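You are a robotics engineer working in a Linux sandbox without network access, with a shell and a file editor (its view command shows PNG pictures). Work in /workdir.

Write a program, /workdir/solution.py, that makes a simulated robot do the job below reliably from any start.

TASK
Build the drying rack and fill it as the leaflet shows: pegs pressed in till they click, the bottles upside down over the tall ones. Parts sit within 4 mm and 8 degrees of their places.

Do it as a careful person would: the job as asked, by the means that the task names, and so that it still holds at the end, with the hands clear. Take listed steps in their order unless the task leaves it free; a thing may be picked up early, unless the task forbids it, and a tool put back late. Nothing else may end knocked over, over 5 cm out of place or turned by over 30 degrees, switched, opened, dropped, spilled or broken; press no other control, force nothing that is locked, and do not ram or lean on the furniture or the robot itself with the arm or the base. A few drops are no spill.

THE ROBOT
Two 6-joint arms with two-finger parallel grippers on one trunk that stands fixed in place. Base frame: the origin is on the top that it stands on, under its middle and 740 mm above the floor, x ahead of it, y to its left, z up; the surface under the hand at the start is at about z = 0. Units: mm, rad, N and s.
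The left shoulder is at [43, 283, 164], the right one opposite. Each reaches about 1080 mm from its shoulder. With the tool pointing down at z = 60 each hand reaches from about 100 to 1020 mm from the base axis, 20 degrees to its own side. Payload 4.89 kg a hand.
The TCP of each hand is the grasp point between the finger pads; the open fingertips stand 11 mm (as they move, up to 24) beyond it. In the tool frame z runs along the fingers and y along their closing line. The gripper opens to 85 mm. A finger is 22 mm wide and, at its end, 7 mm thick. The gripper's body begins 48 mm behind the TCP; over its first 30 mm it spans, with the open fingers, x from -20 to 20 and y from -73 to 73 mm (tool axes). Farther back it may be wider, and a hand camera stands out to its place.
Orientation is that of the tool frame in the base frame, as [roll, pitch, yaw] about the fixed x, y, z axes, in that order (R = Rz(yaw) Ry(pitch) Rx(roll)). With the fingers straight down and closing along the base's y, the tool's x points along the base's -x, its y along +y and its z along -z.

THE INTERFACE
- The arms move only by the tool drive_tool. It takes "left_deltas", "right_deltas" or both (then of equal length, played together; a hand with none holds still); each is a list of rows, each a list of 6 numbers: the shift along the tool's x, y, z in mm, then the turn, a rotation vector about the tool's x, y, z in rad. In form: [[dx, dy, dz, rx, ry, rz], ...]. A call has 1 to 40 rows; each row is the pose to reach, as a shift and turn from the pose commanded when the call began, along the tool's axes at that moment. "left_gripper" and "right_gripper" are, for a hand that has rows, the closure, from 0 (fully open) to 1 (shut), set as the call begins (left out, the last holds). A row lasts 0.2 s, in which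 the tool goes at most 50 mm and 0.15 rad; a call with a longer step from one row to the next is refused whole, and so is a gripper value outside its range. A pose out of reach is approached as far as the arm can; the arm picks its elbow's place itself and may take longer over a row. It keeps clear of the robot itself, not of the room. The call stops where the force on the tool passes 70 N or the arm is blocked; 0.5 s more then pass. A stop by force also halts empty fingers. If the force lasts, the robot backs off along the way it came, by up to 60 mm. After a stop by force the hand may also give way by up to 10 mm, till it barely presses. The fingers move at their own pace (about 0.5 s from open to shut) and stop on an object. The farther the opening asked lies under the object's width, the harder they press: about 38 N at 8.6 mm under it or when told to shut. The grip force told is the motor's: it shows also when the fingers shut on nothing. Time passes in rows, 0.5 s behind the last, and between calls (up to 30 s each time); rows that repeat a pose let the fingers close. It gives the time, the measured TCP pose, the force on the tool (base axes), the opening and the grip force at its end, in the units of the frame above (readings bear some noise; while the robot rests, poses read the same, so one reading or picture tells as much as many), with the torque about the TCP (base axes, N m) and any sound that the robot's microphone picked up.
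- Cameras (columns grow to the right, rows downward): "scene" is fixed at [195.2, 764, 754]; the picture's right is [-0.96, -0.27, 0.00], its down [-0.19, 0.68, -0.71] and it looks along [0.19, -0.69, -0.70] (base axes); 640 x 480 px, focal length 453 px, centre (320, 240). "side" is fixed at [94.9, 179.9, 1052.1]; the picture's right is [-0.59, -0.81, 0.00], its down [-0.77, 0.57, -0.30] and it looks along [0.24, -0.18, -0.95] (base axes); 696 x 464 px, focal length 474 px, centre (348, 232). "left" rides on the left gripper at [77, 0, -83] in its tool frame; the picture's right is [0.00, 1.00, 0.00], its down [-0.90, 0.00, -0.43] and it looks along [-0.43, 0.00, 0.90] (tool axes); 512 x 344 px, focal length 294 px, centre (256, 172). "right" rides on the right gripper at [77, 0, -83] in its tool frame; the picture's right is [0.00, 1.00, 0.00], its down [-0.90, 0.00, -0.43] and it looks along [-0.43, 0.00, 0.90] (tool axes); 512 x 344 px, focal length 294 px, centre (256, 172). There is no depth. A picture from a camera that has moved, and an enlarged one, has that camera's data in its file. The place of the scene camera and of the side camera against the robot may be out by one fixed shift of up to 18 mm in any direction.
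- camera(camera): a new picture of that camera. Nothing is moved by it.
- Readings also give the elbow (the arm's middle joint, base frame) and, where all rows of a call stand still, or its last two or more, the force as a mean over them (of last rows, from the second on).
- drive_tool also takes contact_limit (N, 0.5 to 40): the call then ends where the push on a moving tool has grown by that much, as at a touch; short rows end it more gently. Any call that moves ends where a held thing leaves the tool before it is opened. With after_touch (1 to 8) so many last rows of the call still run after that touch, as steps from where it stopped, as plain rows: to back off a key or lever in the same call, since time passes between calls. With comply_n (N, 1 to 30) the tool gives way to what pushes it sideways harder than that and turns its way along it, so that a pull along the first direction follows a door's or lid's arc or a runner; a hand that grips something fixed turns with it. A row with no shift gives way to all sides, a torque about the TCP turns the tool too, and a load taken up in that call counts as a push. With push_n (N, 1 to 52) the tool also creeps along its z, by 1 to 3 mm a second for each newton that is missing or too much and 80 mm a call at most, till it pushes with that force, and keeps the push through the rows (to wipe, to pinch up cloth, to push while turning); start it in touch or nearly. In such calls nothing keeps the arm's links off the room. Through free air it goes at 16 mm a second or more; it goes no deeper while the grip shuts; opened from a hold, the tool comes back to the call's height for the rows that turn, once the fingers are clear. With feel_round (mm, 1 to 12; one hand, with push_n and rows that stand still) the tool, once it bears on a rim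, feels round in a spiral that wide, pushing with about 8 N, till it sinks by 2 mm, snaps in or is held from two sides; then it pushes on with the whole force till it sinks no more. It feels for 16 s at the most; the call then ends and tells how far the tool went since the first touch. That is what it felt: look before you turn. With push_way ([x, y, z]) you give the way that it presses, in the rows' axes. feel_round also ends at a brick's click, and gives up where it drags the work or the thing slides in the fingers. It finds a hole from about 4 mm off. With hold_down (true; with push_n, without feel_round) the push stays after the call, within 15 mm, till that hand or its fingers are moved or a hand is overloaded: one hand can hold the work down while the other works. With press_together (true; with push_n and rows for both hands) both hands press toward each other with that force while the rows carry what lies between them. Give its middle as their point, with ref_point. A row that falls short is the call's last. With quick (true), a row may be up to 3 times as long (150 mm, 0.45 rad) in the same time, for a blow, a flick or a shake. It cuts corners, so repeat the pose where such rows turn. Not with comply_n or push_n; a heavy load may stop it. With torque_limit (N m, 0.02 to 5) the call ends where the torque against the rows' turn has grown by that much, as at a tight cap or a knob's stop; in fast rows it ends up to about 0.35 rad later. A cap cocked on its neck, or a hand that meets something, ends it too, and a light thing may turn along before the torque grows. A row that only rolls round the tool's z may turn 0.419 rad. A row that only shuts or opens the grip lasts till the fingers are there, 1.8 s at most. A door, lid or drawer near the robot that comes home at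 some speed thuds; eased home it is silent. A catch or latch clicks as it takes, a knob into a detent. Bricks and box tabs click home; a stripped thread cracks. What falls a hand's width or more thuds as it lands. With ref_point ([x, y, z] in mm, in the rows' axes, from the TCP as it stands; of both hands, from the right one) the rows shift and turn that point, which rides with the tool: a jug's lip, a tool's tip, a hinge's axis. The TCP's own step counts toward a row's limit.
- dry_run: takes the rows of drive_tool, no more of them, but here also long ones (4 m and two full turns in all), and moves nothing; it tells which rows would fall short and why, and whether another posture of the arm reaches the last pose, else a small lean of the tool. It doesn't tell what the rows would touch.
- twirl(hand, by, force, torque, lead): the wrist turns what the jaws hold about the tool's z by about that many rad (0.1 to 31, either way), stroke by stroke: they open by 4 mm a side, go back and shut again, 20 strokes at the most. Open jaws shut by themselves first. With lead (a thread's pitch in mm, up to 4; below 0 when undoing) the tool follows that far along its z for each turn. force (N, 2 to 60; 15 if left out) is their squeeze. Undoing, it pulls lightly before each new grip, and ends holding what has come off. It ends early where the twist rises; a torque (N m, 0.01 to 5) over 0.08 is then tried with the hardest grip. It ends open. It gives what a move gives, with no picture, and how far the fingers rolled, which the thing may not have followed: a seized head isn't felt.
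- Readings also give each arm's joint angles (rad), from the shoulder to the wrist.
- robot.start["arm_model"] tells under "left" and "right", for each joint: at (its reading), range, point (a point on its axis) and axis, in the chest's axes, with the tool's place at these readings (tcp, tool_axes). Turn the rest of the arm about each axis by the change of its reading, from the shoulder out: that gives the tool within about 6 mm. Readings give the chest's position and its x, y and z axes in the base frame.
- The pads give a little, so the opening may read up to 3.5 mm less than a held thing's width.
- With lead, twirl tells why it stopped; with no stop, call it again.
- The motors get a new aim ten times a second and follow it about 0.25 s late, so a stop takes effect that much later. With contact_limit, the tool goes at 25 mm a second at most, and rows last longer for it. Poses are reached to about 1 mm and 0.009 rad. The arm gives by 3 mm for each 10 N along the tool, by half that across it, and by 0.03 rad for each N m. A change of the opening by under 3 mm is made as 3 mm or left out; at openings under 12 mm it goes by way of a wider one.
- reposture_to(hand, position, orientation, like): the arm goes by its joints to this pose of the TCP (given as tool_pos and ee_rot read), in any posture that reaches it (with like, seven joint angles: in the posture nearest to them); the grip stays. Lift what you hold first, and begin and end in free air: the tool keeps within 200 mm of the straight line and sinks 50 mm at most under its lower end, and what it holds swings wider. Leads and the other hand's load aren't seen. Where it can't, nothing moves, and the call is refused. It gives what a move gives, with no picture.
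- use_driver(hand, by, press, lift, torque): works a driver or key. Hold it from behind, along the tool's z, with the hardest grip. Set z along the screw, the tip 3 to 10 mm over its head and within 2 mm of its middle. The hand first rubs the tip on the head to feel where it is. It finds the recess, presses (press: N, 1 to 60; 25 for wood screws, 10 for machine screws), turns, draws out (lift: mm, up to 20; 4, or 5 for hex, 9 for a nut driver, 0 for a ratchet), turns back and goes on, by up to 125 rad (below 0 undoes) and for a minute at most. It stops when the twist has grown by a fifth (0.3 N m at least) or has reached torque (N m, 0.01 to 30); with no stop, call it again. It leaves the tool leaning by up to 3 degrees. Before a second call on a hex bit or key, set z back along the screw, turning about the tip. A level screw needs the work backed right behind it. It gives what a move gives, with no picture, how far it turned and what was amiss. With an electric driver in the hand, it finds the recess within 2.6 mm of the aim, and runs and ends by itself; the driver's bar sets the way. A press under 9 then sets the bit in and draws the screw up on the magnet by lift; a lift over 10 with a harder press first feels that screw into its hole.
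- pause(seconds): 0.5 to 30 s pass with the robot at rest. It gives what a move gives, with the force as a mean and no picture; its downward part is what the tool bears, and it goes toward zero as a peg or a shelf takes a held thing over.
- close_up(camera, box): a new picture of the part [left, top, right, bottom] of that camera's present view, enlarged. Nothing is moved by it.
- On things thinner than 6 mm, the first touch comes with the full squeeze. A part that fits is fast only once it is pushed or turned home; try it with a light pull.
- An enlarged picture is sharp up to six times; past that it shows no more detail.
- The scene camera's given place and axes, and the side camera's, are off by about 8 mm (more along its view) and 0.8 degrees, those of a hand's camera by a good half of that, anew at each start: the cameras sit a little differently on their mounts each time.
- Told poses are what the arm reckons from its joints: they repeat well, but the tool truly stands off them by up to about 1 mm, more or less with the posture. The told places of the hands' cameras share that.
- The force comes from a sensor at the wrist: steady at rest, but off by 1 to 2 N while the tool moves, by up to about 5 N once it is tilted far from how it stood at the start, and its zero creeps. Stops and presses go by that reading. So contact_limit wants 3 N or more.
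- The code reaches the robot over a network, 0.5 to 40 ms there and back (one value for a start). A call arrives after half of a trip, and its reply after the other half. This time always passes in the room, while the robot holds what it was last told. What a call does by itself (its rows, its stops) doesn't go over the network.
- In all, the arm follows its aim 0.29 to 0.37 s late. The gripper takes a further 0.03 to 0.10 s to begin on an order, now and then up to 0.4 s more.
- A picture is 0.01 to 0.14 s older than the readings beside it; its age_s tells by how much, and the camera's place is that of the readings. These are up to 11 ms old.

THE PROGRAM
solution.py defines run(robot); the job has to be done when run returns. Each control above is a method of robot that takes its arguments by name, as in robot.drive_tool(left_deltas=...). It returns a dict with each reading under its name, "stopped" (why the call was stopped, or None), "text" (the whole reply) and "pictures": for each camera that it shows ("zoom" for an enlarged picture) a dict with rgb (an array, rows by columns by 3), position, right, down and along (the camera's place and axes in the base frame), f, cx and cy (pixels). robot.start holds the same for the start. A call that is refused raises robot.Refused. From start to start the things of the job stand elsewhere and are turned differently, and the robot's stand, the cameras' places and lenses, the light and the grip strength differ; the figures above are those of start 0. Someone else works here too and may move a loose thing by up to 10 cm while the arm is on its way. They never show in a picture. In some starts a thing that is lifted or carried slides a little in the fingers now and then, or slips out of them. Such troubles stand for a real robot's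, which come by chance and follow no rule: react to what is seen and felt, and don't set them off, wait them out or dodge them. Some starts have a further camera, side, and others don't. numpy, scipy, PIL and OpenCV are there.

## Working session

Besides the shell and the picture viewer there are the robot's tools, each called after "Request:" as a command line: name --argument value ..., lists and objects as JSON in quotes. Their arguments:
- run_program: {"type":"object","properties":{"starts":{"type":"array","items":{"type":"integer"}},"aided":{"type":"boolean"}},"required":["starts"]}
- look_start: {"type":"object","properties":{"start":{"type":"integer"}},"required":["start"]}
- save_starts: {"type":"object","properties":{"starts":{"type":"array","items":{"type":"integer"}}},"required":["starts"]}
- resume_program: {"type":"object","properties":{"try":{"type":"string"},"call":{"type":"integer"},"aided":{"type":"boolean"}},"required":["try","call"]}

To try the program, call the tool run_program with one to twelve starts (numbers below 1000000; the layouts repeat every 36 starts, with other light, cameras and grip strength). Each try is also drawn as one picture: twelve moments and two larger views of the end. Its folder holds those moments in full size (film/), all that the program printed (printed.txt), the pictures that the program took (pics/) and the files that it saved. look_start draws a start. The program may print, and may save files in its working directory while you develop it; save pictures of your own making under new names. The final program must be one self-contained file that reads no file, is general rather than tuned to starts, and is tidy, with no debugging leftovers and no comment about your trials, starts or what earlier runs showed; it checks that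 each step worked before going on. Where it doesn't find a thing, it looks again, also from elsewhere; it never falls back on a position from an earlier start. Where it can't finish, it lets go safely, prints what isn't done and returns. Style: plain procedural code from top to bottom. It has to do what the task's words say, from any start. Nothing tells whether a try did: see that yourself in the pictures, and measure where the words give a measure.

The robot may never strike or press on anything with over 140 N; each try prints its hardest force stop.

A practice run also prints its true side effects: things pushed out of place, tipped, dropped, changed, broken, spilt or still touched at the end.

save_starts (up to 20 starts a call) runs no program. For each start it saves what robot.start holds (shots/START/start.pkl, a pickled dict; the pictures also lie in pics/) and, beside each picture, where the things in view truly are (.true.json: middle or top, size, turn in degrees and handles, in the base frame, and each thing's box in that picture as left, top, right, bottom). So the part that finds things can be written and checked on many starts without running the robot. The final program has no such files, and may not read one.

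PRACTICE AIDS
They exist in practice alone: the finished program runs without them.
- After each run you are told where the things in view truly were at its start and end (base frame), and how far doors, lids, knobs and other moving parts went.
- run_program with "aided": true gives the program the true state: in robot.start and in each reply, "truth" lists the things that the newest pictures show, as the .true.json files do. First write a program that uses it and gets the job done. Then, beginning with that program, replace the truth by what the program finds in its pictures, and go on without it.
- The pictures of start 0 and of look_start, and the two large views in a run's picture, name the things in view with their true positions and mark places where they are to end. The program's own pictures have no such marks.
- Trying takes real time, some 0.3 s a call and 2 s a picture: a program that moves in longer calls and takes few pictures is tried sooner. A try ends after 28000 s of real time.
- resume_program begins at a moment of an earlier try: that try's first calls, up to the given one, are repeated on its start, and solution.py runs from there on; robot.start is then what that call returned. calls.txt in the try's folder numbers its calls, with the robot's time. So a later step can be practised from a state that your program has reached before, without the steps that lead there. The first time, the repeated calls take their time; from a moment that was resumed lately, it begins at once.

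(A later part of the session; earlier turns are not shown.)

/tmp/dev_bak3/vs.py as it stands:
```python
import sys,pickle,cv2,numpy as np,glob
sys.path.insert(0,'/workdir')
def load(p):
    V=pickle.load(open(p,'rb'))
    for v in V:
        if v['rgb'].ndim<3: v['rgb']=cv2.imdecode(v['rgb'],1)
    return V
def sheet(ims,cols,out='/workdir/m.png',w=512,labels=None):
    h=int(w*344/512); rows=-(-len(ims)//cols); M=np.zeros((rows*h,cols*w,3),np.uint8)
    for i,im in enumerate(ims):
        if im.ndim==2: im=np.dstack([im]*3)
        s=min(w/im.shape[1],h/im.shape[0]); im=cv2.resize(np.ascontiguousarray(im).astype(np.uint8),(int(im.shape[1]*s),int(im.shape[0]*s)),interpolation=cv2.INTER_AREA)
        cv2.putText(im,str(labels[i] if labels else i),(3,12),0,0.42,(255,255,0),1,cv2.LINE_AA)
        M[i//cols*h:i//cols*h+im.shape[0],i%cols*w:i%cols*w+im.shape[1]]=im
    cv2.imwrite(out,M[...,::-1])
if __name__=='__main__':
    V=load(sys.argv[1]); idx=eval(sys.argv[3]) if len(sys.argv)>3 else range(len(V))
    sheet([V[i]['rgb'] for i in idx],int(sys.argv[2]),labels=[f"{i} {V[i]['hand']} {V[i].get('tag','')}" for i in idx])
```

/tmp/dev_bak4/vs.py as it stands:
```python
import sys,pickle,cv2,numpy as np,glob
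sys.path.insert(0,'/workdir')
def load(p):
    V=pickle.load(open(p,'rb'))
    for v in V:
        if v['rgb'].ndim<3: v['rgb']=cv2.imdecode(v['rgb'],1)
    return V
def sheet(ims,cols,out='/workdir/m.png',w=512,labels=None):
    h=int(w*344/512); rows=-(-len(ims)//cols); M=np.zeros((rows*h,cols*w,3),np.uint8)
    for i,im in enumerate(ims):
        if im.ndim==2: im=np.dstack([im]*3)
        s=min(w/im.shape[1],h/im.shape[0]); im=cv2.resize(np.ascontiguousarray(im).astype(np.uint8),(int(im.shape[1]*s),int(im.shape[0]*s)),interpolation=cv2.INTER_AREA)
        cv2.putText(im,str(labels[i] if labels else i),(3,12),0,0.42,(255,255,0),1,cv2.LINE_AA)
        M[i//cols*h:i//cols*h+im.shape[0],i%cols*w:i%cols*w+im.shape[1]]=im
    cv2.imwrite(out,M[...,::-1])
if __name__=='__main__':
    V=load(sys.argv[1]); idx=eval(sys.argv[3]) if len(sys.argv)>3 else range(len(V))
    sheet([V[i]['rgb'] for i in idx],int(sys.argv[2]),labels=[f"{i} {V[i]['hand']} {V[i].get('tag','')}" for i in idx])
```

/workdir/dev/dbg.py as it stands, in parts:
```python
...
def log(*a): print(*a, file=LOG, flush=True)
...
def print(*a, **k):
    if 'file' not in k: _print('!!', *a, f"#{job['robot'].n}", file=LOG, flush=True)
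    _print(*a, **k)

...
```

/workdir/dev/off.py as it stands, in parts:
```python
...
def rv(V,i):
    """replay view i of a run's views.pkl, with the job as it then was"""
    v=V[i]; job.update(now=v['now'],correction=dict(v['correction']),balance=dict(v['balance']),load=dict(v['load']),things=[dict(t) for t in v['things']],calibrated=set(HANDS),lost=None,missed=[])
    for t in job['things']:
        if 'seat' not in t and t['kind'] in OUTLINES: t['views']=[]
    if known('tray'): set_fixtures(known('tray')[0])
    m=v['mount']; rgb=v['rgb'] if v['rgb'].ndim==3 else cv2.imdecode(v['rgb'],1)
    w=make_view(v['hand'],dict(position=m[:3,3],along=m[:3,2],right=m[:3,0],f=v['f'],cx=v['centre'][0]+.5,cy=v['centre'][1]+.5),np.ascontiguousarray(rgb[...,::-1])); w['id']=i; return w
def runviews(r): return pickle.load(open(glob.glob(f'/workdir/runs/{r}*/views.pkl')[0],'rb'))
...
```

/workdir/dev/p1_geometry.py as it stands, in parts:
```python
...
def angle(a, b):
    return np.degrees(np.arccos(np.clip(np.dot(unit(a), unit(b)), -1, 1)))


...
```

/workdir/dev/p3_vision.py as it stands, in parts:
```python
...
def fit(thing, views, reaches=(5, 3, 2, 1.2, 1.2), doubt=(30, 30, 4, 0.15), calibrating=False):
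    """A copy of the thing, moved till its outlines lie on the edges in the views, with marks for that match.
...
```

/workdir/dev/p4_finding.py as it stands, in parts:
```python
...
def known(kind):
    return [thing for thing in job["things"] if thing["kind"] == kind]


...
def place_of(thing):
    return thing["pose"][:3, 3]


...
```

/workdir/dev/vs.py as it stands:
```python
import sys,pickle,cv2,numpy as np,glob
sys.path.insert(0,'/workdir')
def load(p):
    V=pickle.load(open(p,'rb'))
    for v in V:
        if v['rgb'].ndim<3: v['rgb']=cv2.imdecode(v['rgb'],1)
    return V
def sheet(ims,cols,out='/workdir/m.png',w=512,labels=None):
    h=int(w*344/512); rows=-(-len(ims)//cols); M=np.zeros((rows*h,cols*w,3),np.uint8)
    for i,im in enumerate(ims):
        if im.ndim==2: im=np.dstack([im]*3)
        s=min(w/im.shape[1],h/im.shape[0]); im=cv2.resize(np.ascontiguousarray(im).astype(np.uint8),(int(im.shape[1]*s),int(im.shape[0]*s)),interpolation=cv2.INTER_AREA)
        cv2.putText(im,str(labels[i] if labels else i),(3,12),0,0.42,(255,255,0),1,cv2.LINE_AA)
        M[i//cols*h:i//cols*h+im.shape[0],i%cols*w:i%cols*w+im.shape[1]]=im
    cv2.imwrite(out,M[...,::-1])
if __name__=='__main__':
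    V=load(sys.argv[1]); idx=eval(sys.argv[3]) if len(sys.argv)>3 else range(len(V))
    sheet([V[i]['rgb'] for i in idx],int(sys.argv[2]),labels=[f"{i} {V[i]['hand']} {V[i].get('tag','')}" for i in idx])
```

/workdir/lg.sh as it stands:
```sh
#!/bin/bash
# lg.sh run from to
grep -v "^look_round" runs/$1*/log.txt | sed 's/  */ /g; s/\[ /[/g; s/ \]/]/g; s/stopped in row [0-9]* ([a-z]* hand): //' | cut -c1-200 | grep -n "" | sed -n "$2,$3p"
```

View /workdir/m.png

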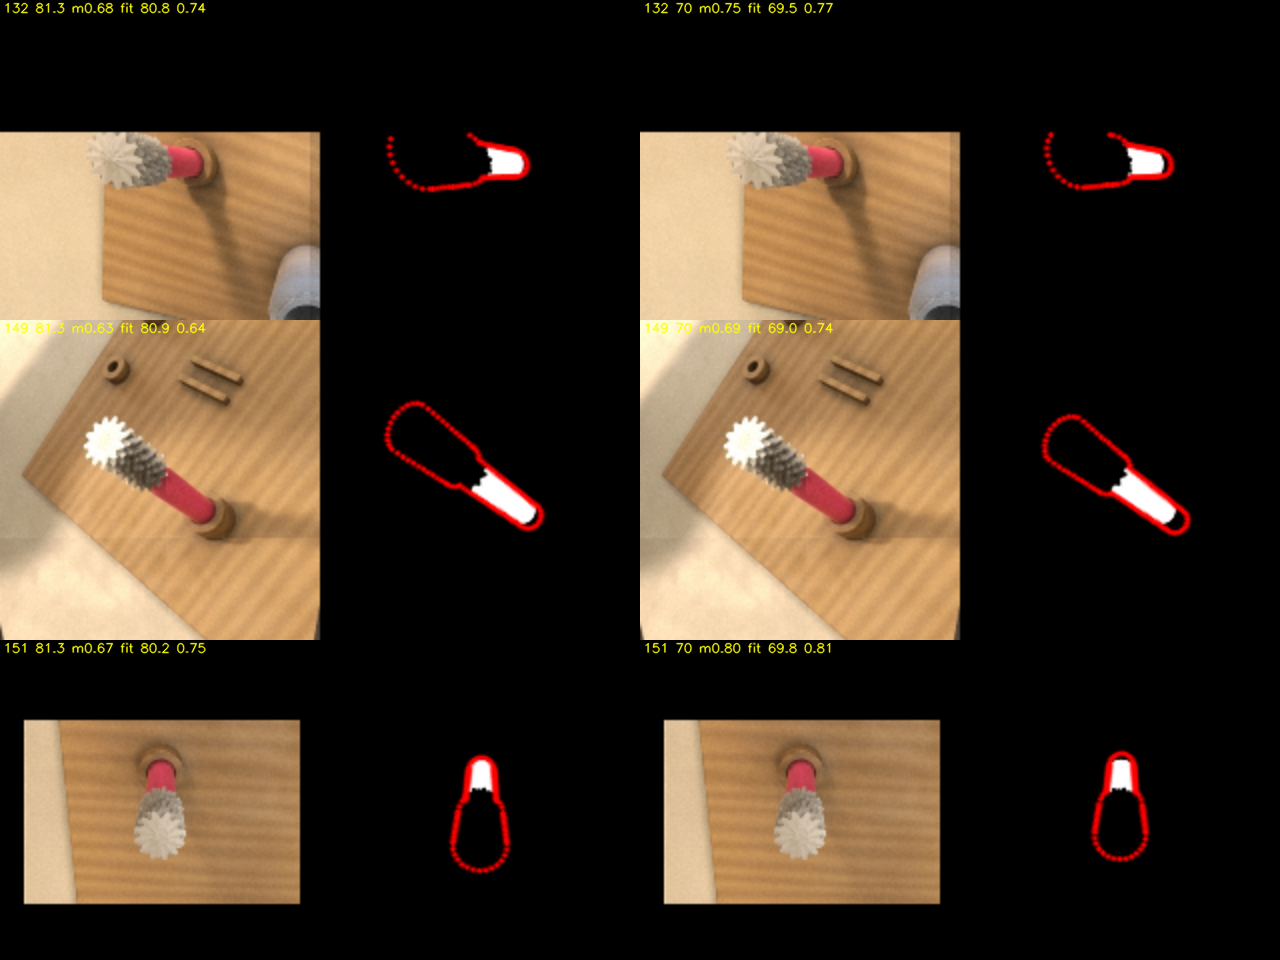

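```bash
cd /workdir && cat > dev/pegs.py <<'E'
import re,sys,glob
for f in sorted(sum([glob.glob(f'/workdir/runs/{r}*/log.txt') for r in sys.argv[1:]],[])):
    L=open(f).read().split('\n'); kind=None; seq=[]
    for l in L:
        m=re.search(r'fit check_grip (\w+ peg|holder)',l)
        if m: kind=m.group(1); seq=[]
        if l.startswith('put') : kind=None
        m=re.search(r"#\d+ (\w+) (\{.*?\}) pos \[\s*([-\d.]+)\s+([-\d.]+)\s+([-\d.]+)\s*\]",l)
        if m and kind: 
            o=eval(m.group(2))
            if 'contact_limit' in o or 'push_n' in o: seq.append((('T' if 'contact_limit' in o else 'f' if 'feel_round' in o else str(o['push_n']))+('*' if 'snap' in l else ''),float(m.group(5)),float(m.group(3)),float(m.group(4))))
        m=re.search(r'let go at \[\s*([-\d.]+)\s+([-\d.]+)\s+([-\d.]+)\s*\].*lean (\d+)',l)
        if m and kind and seq:
            off=seq[-1][1]-float(m.group(3)); home=23.56+{'green peg':43,'yellow peg':24,'holder':30.75}[kind]
            print(f.split('/')[-2][:11].ljust(11),kind[:3],'L'+m.group(4),' '.join(f"{a}:{z-off-home:.1f}" for a,z,x,y in seq), f"dxy {seq[-1][2]-seq[0][2]:.1f} {seq[-1][3]-seq[0][3]:.1f}"); kind=None
E
python3 dev/pegs.py 020 021
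```

```text
020_start13 gre L0 T:6.0 10:5.2 17:4.5 24*:-0.1 14:-0.1 3:-0.0 dxy -0.8 -0.1
020_start13 gre L1 T:5.8 10:4.3 17:1.2 24*:-0.5 14:-0.4 3:-0.3 dxy -1.8 -1.3
020_start13 gre L1 T:6.6 10:6.5 f:3.4 3:3.4 17:3.2 24*:-0.7 14:-0.7 3:-0.5 dxy -2.1 -0.4
020_start13 yel L0 T:6.8 10:6.3 f:4.4 3:4.5 17:3.9 24:2.5 31:-1.8 38:-10.6 45*:-22.5 14:-22.4 3:-22.1 dxy -1.1 -1.1
020_start13 yel L1 T:6.5 10:6.3 f:4.9 3:5.2 17:4.3 24:3.0 31*:-2.2 14:-2.2 3:-2.2 dxy -0.9 -1.9
020_start13 yel L45 T:4.8 10:3.6 17*:-0.3 14:-0.3 3:-0.3 dxy -0.2 0.4
020_start13 yel L0 T:8.1 10:8.0 f:5.2 3:5.3 17:4.3 24:3.7 31*:-0.9 14:-0.8 3:-0.6 dxy -1.9 0.9
020_start13 hol L0 T:-0.1 dxy 0.0 0.0
020_start28 gre L2 T:7.5 10:6.9 f:4.9 3:5.0 17:4.2 24:2.9 31*:-1.2 14:-1.4 3:-1.3 dxy -0.2 -1.7
020_start28 gre L0 T:6.9 10:6.1 f:5.4 3:5.3 17:3.9 24*:-0.1 14:-0.1 3:-0.1 dxy -1.5 0.0
020_start28 gre L0 T:6.5 10:6.3 f:4.6 3:4.7 17:3.5 24:2.3 31*:-1.4 14:-1.3 3:-1.2 dxy -2.7 2.6
020_start28 yel L1 T:8.3 10:8.2 f:2.8 3:2.9 17:2.3 24:2.0 31:-1.7 38:-7.1 45*:-24.1 14:-24.0 3:-24.2 dxy 0.0 4.4
020_start28 yel L1 T:7.4 10:6.5 f:3.2 3:3.3 17:3.1 24:2.2 31*:-2.4 14:-2.3 3:-2.4 dxy -1.5 -2.5
020_start28 yel L0 T:7.0 10:5.1 17*:1.4 14:0.5 3:0.7 dxy -0.8 -0.1
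020_start28 yel L1 T:6.9 10:4.9 17:4.0 24*:0.6 14:0.6 3:0.6 dxy -0.8 0.1
020_start28 hol L0 T:0.2 dxy 0.0 0.0
020_start3  gre L0 T:5.6 10:4.8 17:3.3 24*:-1.3 14:-1.2 3:-1.3 dxy -1.1 -0.6
020_start3  gre L0 T:6.8 10:6.6 f:5.4 3:5.4 17:4.4 24:3.0 31*:-0.5 14:-0.4 3:-0.3 dxy 0.8 -0.5
020_start3  gre L1 T:8.9 10:8.8 f:5.5 3:5.4 17:5.2 24*:1.5 14:1.6 3:1.7 dxy -1.0 -1.2
020_start3  yel L1 T:7.0 10:6.8 f:5.0 3:4.8 17:4.3 24:2.7 31*:-2.9 14:-2.8 3:-2.9 dxy -1.4 -0.8
020_start3  yel L0 T:6.0 10:4.6 17*:1.2 14:-0.1 3:-0.2 dxy -0.8 0.7
020_start3  yel L0 T:6.7 10:5.1 17*:1.0 14:1.0 3:1.1 dxy -0.1 0.5
021_start13 gre L0 T:5.6 10:5.4 17:4.2 24:3.0 31*:-3.9 14:-3.8 3:-3.7 dxy -1.7 -2.1
021_start13 gre L0 T:6.0 10:3.9 17*:0.2 14:0.0 3:0.1 dxy -0.9 -0.4
021_start13 gre L0 T:7.8 10:7.3 f:4.3 3:4.2 17:3.8 24:2.7 31*:-0.1 14:0.1 3:0.2 dxy -3.7 -5.2
021_start13 yel L0 T:6.9 10:6.6 f:3.6 3:3.7 17:2.8 24:1.6 31:-3.8 38:-12.8 45:-26.4 14:-26.1 3:-26.0 dxy -4.9 1.6
021_start13 yel L45 T:6.7 10*:1.4 14:0.0 3:0.5 dxy 0.4 0.5
021_start13 yel L1 T:6.2 10:6.2 f:4.1 3:4.2 17:3.3 24:2.3 31:-0.2 38*:-9.8 14:-9.7 3:-9.6 dxy -2.8 -0.9
021_start13 yel L0 T:7.6 10:6.7 f:5.3 3:5.3 17:4.4 24:3.7 31*:-2.0 14:-1.8 3:-1.9 dxy -1.3 -0.3
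021_start13 hol L0 T:0.1 dxy 0.0 0.0
021_start3  gre L0 T:5.9 10:4.7 17:3.8 24*:-0.5 14:-0.4 3:-0.2 dxy -0.7 -1.2
021_start3  gre L0 T:6.3 10:5.3 17:4.4 24:3.2 31*:-0.7 14:-0.6 3:-0.7 dxy -1.0 -1.0
021_start3  gre L0 T:7.0 10:6.4 f:4.0 3:4.1 17:3.8 24*:0.0 14:0.0 3:0.0 dxy 2.2 2.3
021_start3  yel L1 T:6.7 10:6.6 f:4.2 3:4.4 17:3.8 24:2.2 31:-0.8 38:-6.8 45*:-24.4 14:-24.2 3:-24.0 dxy 0.2 -1.0
021_start3  yel L0 T:6.7 10:5.2 17:2.4 24*:0.7 14:0.8 3:0.7 dxy -0.8 0.4
021_start3  yel L55 T:6.3 10:5.4 17:5.0 24:3.7 31:-1.4 38:-8.9 14:-8.4 3:-8.1 dxy 0.9 0.4
021_start3  yel L0 T:6.0 10:4.2 17*:0.8 14:0.2 3:0.2 dxy 0.0 0.1
021_start3  hol L15 T:-0.5 dxy 0.0 0.0
021_start4  gre L0 T:6.4 10:3.8 17*:0.3 14:0.3 3:0.5 dxy -0.4 -1.5
021_start4  gre L0 T:6.4 10:5.5 17:3.8 24*:-0.4 14:-0.3 3:-0.2 dxy 0.1 -0.7
021_start4  gre L0 T:6.8 10:5.5 17:3.3 24*:-0.3 14:-0.3 3:-0.2 dxy -1.3 -0.7
021_start4  yel L1 T:7.2 10:7.0 f:2.5 3:2.5 17:2.0 24*:-1.5 14:-1.4 3:-1.3 dxy -2.8 0.4
021_start4  yel L0 T:7.3 10:6.2 f:4.0 3:4.1 17:2.8 24:1.9 31*:-6.4 14:-6.3 3:-6.2 dxy -1.5 -0.4
021_start4  yel L1 T:7.0 10:5.8 f:2.6 3:2.6 17*:-1.4 14:-1.5 3:-1.3 dxy -0.1 -0.6
021_start4  yel L0 T:6.6 10:5.1 17*:0.2 14:0.2 3:0.2 dxy 0.0 -0.3
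021_start4  hol L0 T:-0.8 dxy 0.0 0.0
021_start6  gre L0 T:6.8 10:5.0 17*:0.5 14:0.4 3:0.2 dxy -0.9 0.2
021_start6  gre L3 T:5.7 10:5.6 17:5.6 24:5.7 31:5.6 38:2.6 45:-6.1 52:-6.4 14:-6.1 3:-6.3 dxy -0.9 -1.7
021_start6  gre L1 T:5.2 10:5.2 17:5.1 24:5.0 31:4.9 38:1.2 45:-7.4 52:-7.9 14:-7.6 3:-8.2 dxy -0.5 -1.0
```

```bash
cd /workdir && ./lg.sh 021_start6 140 300 | grep -v "scan v\|#.*push_n"
```

```text
140:put ['right', (40, 26)] #323 t364
141: fit check_grip green peg v[62] [360.07 52.81 183.01] d[0.09 -0.28 0.1] 0.3deg m0.76 s0.26 
142: fit refit_deck deck v[63] [323.79 28.6 23.57] d[0.86 -1.48 -0.] 0.0deg m0.15 s0.71 
143: #335 right {'contact_limit': 5.0} pos [362.4 55.3 78.7] F [0.5 0.2 1.] gap 12.8 grip 41.8 | touch
153: let go at [362.21 54.33 60.22] tilt 0.3 lean 3 F [0.2, 0.4, 3.1]
154:press_on_top ['right'] #347 t395
155: fit press_on_top green peg v[64] [364.26 57.97 70.29] d[1.26 1.99 0.02] 5.0deg m0.14 s1.00 
156:press_on_top ['right'] #356 t408
157: fit press_on_top green peg v[65] [363.84 57.74 70.28] d[0.84 1.76 0.01] 0.4deg m0.19 s0.99 
158:!! Trouble: the green peg does not sit as it should. #362
159:survey [] #362 t415
161:take ['green peg', (40, 26)] #367 t418
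162: plan green peg [344.72 23.44 28.61] z[-0. -1. 0.01] m0.65: None
163: plan green peg [226.34 -247.6 52.91] z[-0. 0.03 1.] m0.91: right put lean 1 pitch 0 grip [0. 0. 6.2] open 20.2
165: plan green peg [344.72 23.44 28.61] z[-0. -1. 0.01] m0.65: None
166: plan green peg [226.74 -250.77 51.62] z[-0. 0. 1.] m0.76: right put lean 0 pitch 0 grip [0. 0. 6.2] open 20.2
168: fit take green peg v[69] [226.71 -252.02 51.95] d[-0.3 -0.18 0.95] 0.3deg m0.93 s0.96 
169: fit take green peg v[67, 69] [227.01 -251.9 51.07] d[-0.01 -0.06 0.06] 0.1deg m0.90 s0.96 
170: fit take green peg v[70] [226.12 -252.02 51.88] d[-0.89 -0.12 0.82] 0.1deg m0.92 s0.94 
171: fit take green peg v[67, 69, 70] [226.95 -251.85 50.91] d[-0.05 0.05 -0.15] 0.1deg m0.89 s0.96 
172: close right True err [-0.04 -0.35 0.71] gap 12.8 grip 41.8 F [0.3, -0.2, 0.6]
173:put ['right', (40, 26)] #387 t444
174: fit check_grip green peg v[71] [362.53 56.62 181.78] d[-0.04 -0.15 -0.45] 0.2deg m0.82 s0.28 
175: fit refit_deck deck v[72] [323.86 28.35 23.57] d[0.94 -1.73 -0.] 0.0deg m0.15 s0.72 
176: #399 right {'contact_limit': 5.0} pos [363.4 56.1 78.7] F [-0.1 0.1 1.3] gap 12.8 grip 42.2 | touch
180:!! Trouble: the green peg does not go into its place. #403
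181:survey [] #403 t478
183:put ['right', (40, 26)] #408 t479
184: fit check_grip green peg v[74] [362.25 55.6 182.12] d[0.1 -0.17 -0.21] 0.2deg m0.82 s0.30 
185: fit find_in_hand green peg v[74, 75] [362.72 56.04 181.44] d[0.58 0.27 -0.98] 0.2deg m0.77 s0.33 
186: fit refit_deck deck v[76] [324.11 30.2 23.57] d[1.18 0.12 0.] 0.0deg m0.13 s0.73 
187: #422 right {'contact_limit': 5.0} pos [362. 55.5 78.2] F [0.1 0.2 1.1] gap 12.8 grip 41.8 | touch
197: let go at [361.89 54.94 58.35] tilt 0.4 lean 1 F [-0.3, -0.5, 3.0]
198:press_on_top ['right'] #434 t514
199: fit press_on_top green peg v[77] [361.06 55.97 70.26] d[-1.93 -0.01 -0.01] 4.9deg m0.24 s0.98 
200:press_on_top ['right'] #443 t526
201: fit press_on_top green peg v[78] [363.03 57.92 70.28] d[0.04 1.94 0.01] 5.0deg m0.24 s1.00 
202:!! Trouble: the green peg does not sit as it should. #452
203:survey [] #452 t538
205:take ['green peg', (40, 26)] #457 t540
206: plan green peg [359.29 18.72 28.76] z[-0.02 -1. 0.01] m0.69: None
208: plan green peg [357.27 21.87 31.82] z[-0.02 -1. -0.02] m0.71: None
210: plan green peg [356.98 20.58 30.19] z[-0.02 -1. -0.01] m0.70: None
212: plan green peg [358.75 24.21 29.15] z[-0.02 -1. -0.02] m0.66: None
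214: plan green peg [345.58 29.87 33.] z[-0. -1. -0.01] m0.61: right lay aside lean 15 pitch 90 grip [-37. 0. 21.2] open 20.2
215: plan green peg [374.64 114.42 64.55] z[-0.13 0.02 0.99] m0.71: left put lean 7 pitch 0 grip [0. 0. 10.2] open 20.2
217: plan green peg [355.79 19.94 30.98] z[0. -1. 0.02] m0.68: None
219: plan green peg [374.59 52.33 67.36] z[-0.03 -0.07 1.] m0.86: left put lean 4 pitch 0 grip [0. 0. 6.2] open 20.2
221:!! Trouble: the green peg is no longer where it was. #492
222:survey [] #492 t580
224:take ['green peg', (40, 26)] #497 t583
225: plan green peg [358.09 21.77 33.55] z[-0.02 -1. 0.01] m0.69: None
227: plan green peg [358.46 21.88 31.19] z[-0.02 -1. 0.01] m0.72: None
229: plan green peg [358.21 20.48 29.51] z[-0.02 -1. 0.01] m0.65: None
231: plan green peg [358.72 24.32 29.2] z[-0.02 -1. -0.03] m0.66: None
233: plan green peg [345.52 29.93 32.99] z[-0. -1. -0.02] m0.61: left hand over lean 19 pitch 102 grip [-32.28 0. 28.06] open 16.7
235: plan green peg [357.97 21.75 33.67] z[-0.01 -1. 0.01] m0.71: None
237: plan green peg [374.9 52.1 67.62] z[-0.02 -0.05 1.] m0.83: left put lean 3 pitch 0 grip [0. 0. 6.2] open 20.2
239:!! Trouble: the green peg is no longer where it was. #532
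240:survey [] #532 t617
242:take ['green peg', (40, 26)] #537 t620
243: plan green peg [358.11 21.74 34.14] z[-0.02 -1. -0.01] m0.70: None
245: plan green peg [374.48 52.49 67.64] z[-0.02 -0.06 1.] m0.80: left put lean 4 pitch 0 grip [0. 0. 6.2] open 20.2
247:!! Trouble: the green peg is no longer where it was. #547
248:survey [] #547 t629
250:take ['green peg', (40, 26)] #552 t632
251: plan green peg [358.29 21.67 34.33] z[-0.02 -1. -0.01] m0.70: None
253: plan green peg [358.29 21.77 30.83] z[-0.02 -1. 0.01] m0.71: None
255: plan green peg [358.27 20.36 29.63] z[-0.02 -1. -0.] m0.66: None
257: plan green peg [358.6 24.33 29.23] z[-0.02 -1. -0.02] m0.67: None
259: plan green peg [345.51 30.07 32.87] z[-0. -1. -0.01] m0.61: right lay aside lean 15 pitch 90 grip [-37. 0. 21.2] open 20.2
260: plan green peg [373.58 113.02 73.08] z[-0.12 0.06 0.99] m0.74: left put lean 8 pitch 0 grip [0. 0. 36.2] open 20.2
262: plan green peg [356.15 20.98 31.46] z[0.02 1. 0.02] m0.61: None
264: plan green peg [374.72 52.12 67.52] z[-0.03 -0.07 1.] m0.85: left put lean 4 pitch 0 grip [0. 0. 6.2] open 20.2
266:!! Trouble: the green peg is no longer where it was. #587
267:survey [] #587 t665
269:take ['green peg', (40, 26)] #592 t668
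270: plan green peg [358.26 21.82 34.17] z[-0.02 -1. -0.] m0.70: None
272: plan green peg [358.26 21.82 31.05] z[-0.02 -1. -0.01] m0.72: None
274: plan green peg [358.24 20.6 29.49] z[-0.02 -1. 0.02] m0.65: None
276: plan green peg [358.49 24.39 29.21] z[-0.02 -1. -0.02] m0.67: None
278: plan green peg [345.46 30.02 33.04] z[-0. -1. -0.01] m0.60: None
279: plan green peg [373.6 113.06 72.96] z[-0.12 0.06 0.99] m0.74: left put lean 8 pitch 0 grip [0. 0. 36.2] open 20.2
281: plan green peg [355.78 20.84 31.34] z[0.03 1. 0.03] m0.66: None
283: plan green peg [374.37 52.72 67.59] z[-0.02 -0.07 1.] m0.80: left put lean 4 pitch 0 grip [0. 0. 6.2] open 20.2
285: upended green peg
286:!! Trouble: the green peg is no longer where it was. #627
287:!! aborted too many troubles #627
288:end 627 700.5
```

```bash
cd /workdir && grep -h "fit refit_deck" runs/020*/log.txt runs/021_start{3,13,4}/log.txt | grep -o "m[01].[0-9]* s[01].[0-9]*" | sort | head -20 | tr '\n' ';'; cat > /tmp/a.py <<'E'
exec(open('/workdir/dev/off.py').read())
V=runviews('021_start6')
for i in (44,45,48,49,53,58,63,72,76):
    v=rv(V,i); deck=known('deck')[0]
    a=fit(deck,[v],(5,3,2,1.2),(3,3,.1,.001)); b=fit(deck,[v],(12,10,8,5,3,2,1.2),(20,20,8,.1))
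    tr=[t for t in V[i]['truth'] if 'deck' in str(t)][:1] if V[i]['truth'] else None
    print(i,place_of(a),round(a['match'],2),round(a['in sight'],2),'|',place_of(b),angle(b['pose'][:3,2],Z).round(1),round(b['match'],2), tr and tr[0].get('middle'))
for run in ('021_start3','021_start13'):
  V=runviews(run); L=open(f'/workdir/runs/{run}/log.txt').read()
  import re
  out=[]
  for i in sorted({int(x) for x in re.findall(r'refit_deck deck v\[(\d+)\]',L)}):
    v=rv(V,i); deck=known('deck')[0]
    a=fit(deck,[v],(5,3,2,1.2),(3,3,.1,.001)); b=fit(deck,[v],(12,10,8,5,3,2,1.2),(20,20,8,.1))
    out.append(f"{a['match']:.2f}/{b['match']:.2f} s{a['in sight']:.2f} t{angle(b['pose'][:3,2],Z):.1f} z{place_of(b)[2]-23.6:.1f}")
  print('; '.join(out))
E
python3 /tmp/a.py
```

```text
m0.57 s0.38;m0.61 s0.34;m0.61 s0.39;m0.63 s0.40;m0.65 s0.39;m0.65 s0.55;m0.66 s0.39;m0.68 s0.31;m0.69 s0.39;m0.69 s0.42;m0.69 s0.49;m0.70 s0.55;m0.70 s0.61;m0.70 s0.87;m0.74 s0.33;m0.74 s0.61;m0.75 s0.26;m0.75 s0.57;m0.75 s0.72;m0.76 s0.64;44 [318.59  29.95  23.56] 0.86 0.71 | [318.52  29.81  24.21] 0.1 0.88 None
45 [323.27  27.99  23.57] 0.63 0.94 | [323.28  29.5   28.08] 3.1 0.88 None
48 [322.96  30.1   23.57] 0.52 0.7 | [323.04  29.26  28.17] 2.9 0.86 None
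49 [326.43  28.65  23.57] 0.39 0.96 | [328.61  29.2   25.29] 5.8 0.88 None
53 [328.22  29.05  23.57] 0.46 0.76 | [328.33  28.99  25.26] 5.4 0.88 None
58 [323.45  29.37  23.57] 0.13 0.73 | [334.74  28.78  26.37] 5.5 0.86 None
63 [323.78  28.57  23.57] 0.15 0.71 | [335.74  26.63  26.28] 5.6 0.83 None
72 [323.78  28.33  23.57] 0.14 0.72 | [335.98  26.42  26.13] 5.7 0.7 None
76 [323.95  30.15  23.57] 0.13 0.73 | [332.65  31.1   20.86] 10.8 0.37 None
0.92/0.93 s0.56 t0.2 z-0.3; 0.89/0.89 s0.73 t0.2 z0.2; 0.89/0.88 s0.70 t0.4 z0.1; 0.78/0.78 s0.67 t0.3 z-0.3; 0.83/0.83 s0.79 t0.2 z-0.2; 0.75/0.76 s0.76 t0.2 z-0.2; 0.74/0.74 s0.72 t0.3 z0.4; 0.81/0.81 s0.63 t0.5 z0.2; 0.79/0.79 s0.62 t0.6 z0.4; 0.73/0.78 s0.61 t0.4 z-1.1; 0.75/0.78 s0.69 t0.3 z-1.0; 0.80/0.81 s0.48 t0.4 z-0.6; 0.80/0.80 s0.48 t0.5 z-0.5; 0.68/0.68 s0.49 t0.2 z0.0; 0.79/0.79 s0.54 t0.2 z-0.0; 0.68/0.70 s0.41 t2.3 z2.3; 0.77/0.75 s0.46 t1.6 z2.1; 0.90/0.90 s0.39 t0.4 z0.1; 0.68/0.67 s0.39 t0.3 z-0.1; 0.85/0.86 s0.37 t0.1 z0.5; 0.62/0.62 s0.40 t0.3 z0.6; 0.82/0.83 s0.36 t0.2 z0.7; 0.61/0.62 s0.39 t0.2 z0.8; 0.79/0.81 s0.29 t0.2 z0.7; 0.81/0.83 s0.30 t0.3 z0.7; 0.81/0.81 s0.28 t0.6 z0.4; 0.84/0.83 s0.28 t0.8 z0.1
0.89/0.90 s0.54 t0.2 z0.2; 0.89/0.90 s0.70 t0.4 z0.3; 0.88/0.89 s0.85 t0.5 z-0.0; 0.84/0.85 s0.84 t0.2 z-0.1; 0.70/0.72 s0.87 t0.2 z-0.5; 0.81/0.81 s0.77 t0.2 z-0.1; 0.80/0.81 s0.75 t0.3 z-0.0; 0.84/0.83 s0.42 t0.4 z0.3; 0.79/0.81 s0.42 t0.3 z0.1; 0.78/0.77 s0.58 t0.0 z-0.3; 0.78/0.77 s0.57 t0.2 z-0.1; 0.76/0.75 s0.54 t0.1 z-0.3; 0.81/0.80 s0.65 t0.2 z-0.1; 0.75/0.74 s0.56 t0.2 z-0.1; 0.84/0.83 s0.60 t0.2 z0.2; 0.80/0.80 s0.41 t1.9 z1.6; 0.90/0.90 s0.47 t0.5 z-0.1; 0.92/0.93 s0.30 t0.4 z0.8; 0.67/0.68 s0.31 t0.6 z0.7; 0.89/0.90 s0.37 t0.3 z0.4; 0.65/0.66 s0.39 t0.3 z0.4; 0.74/0.70 s0.33 t1.6 z1.1; 0.59/0.58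 s0.34 t0.3 z0.6; 0.82/0.84 s0.29 t0.8 z0.6; 0.77/0.78 s0.22 t0.5 z0.6; 0.82/0.82 s0.28 t0.3 z0.8; 0.73/0.73 s0.25 t0.5 z0.5; 0.80/0.66 s0.26 t3.7 z4.0
```

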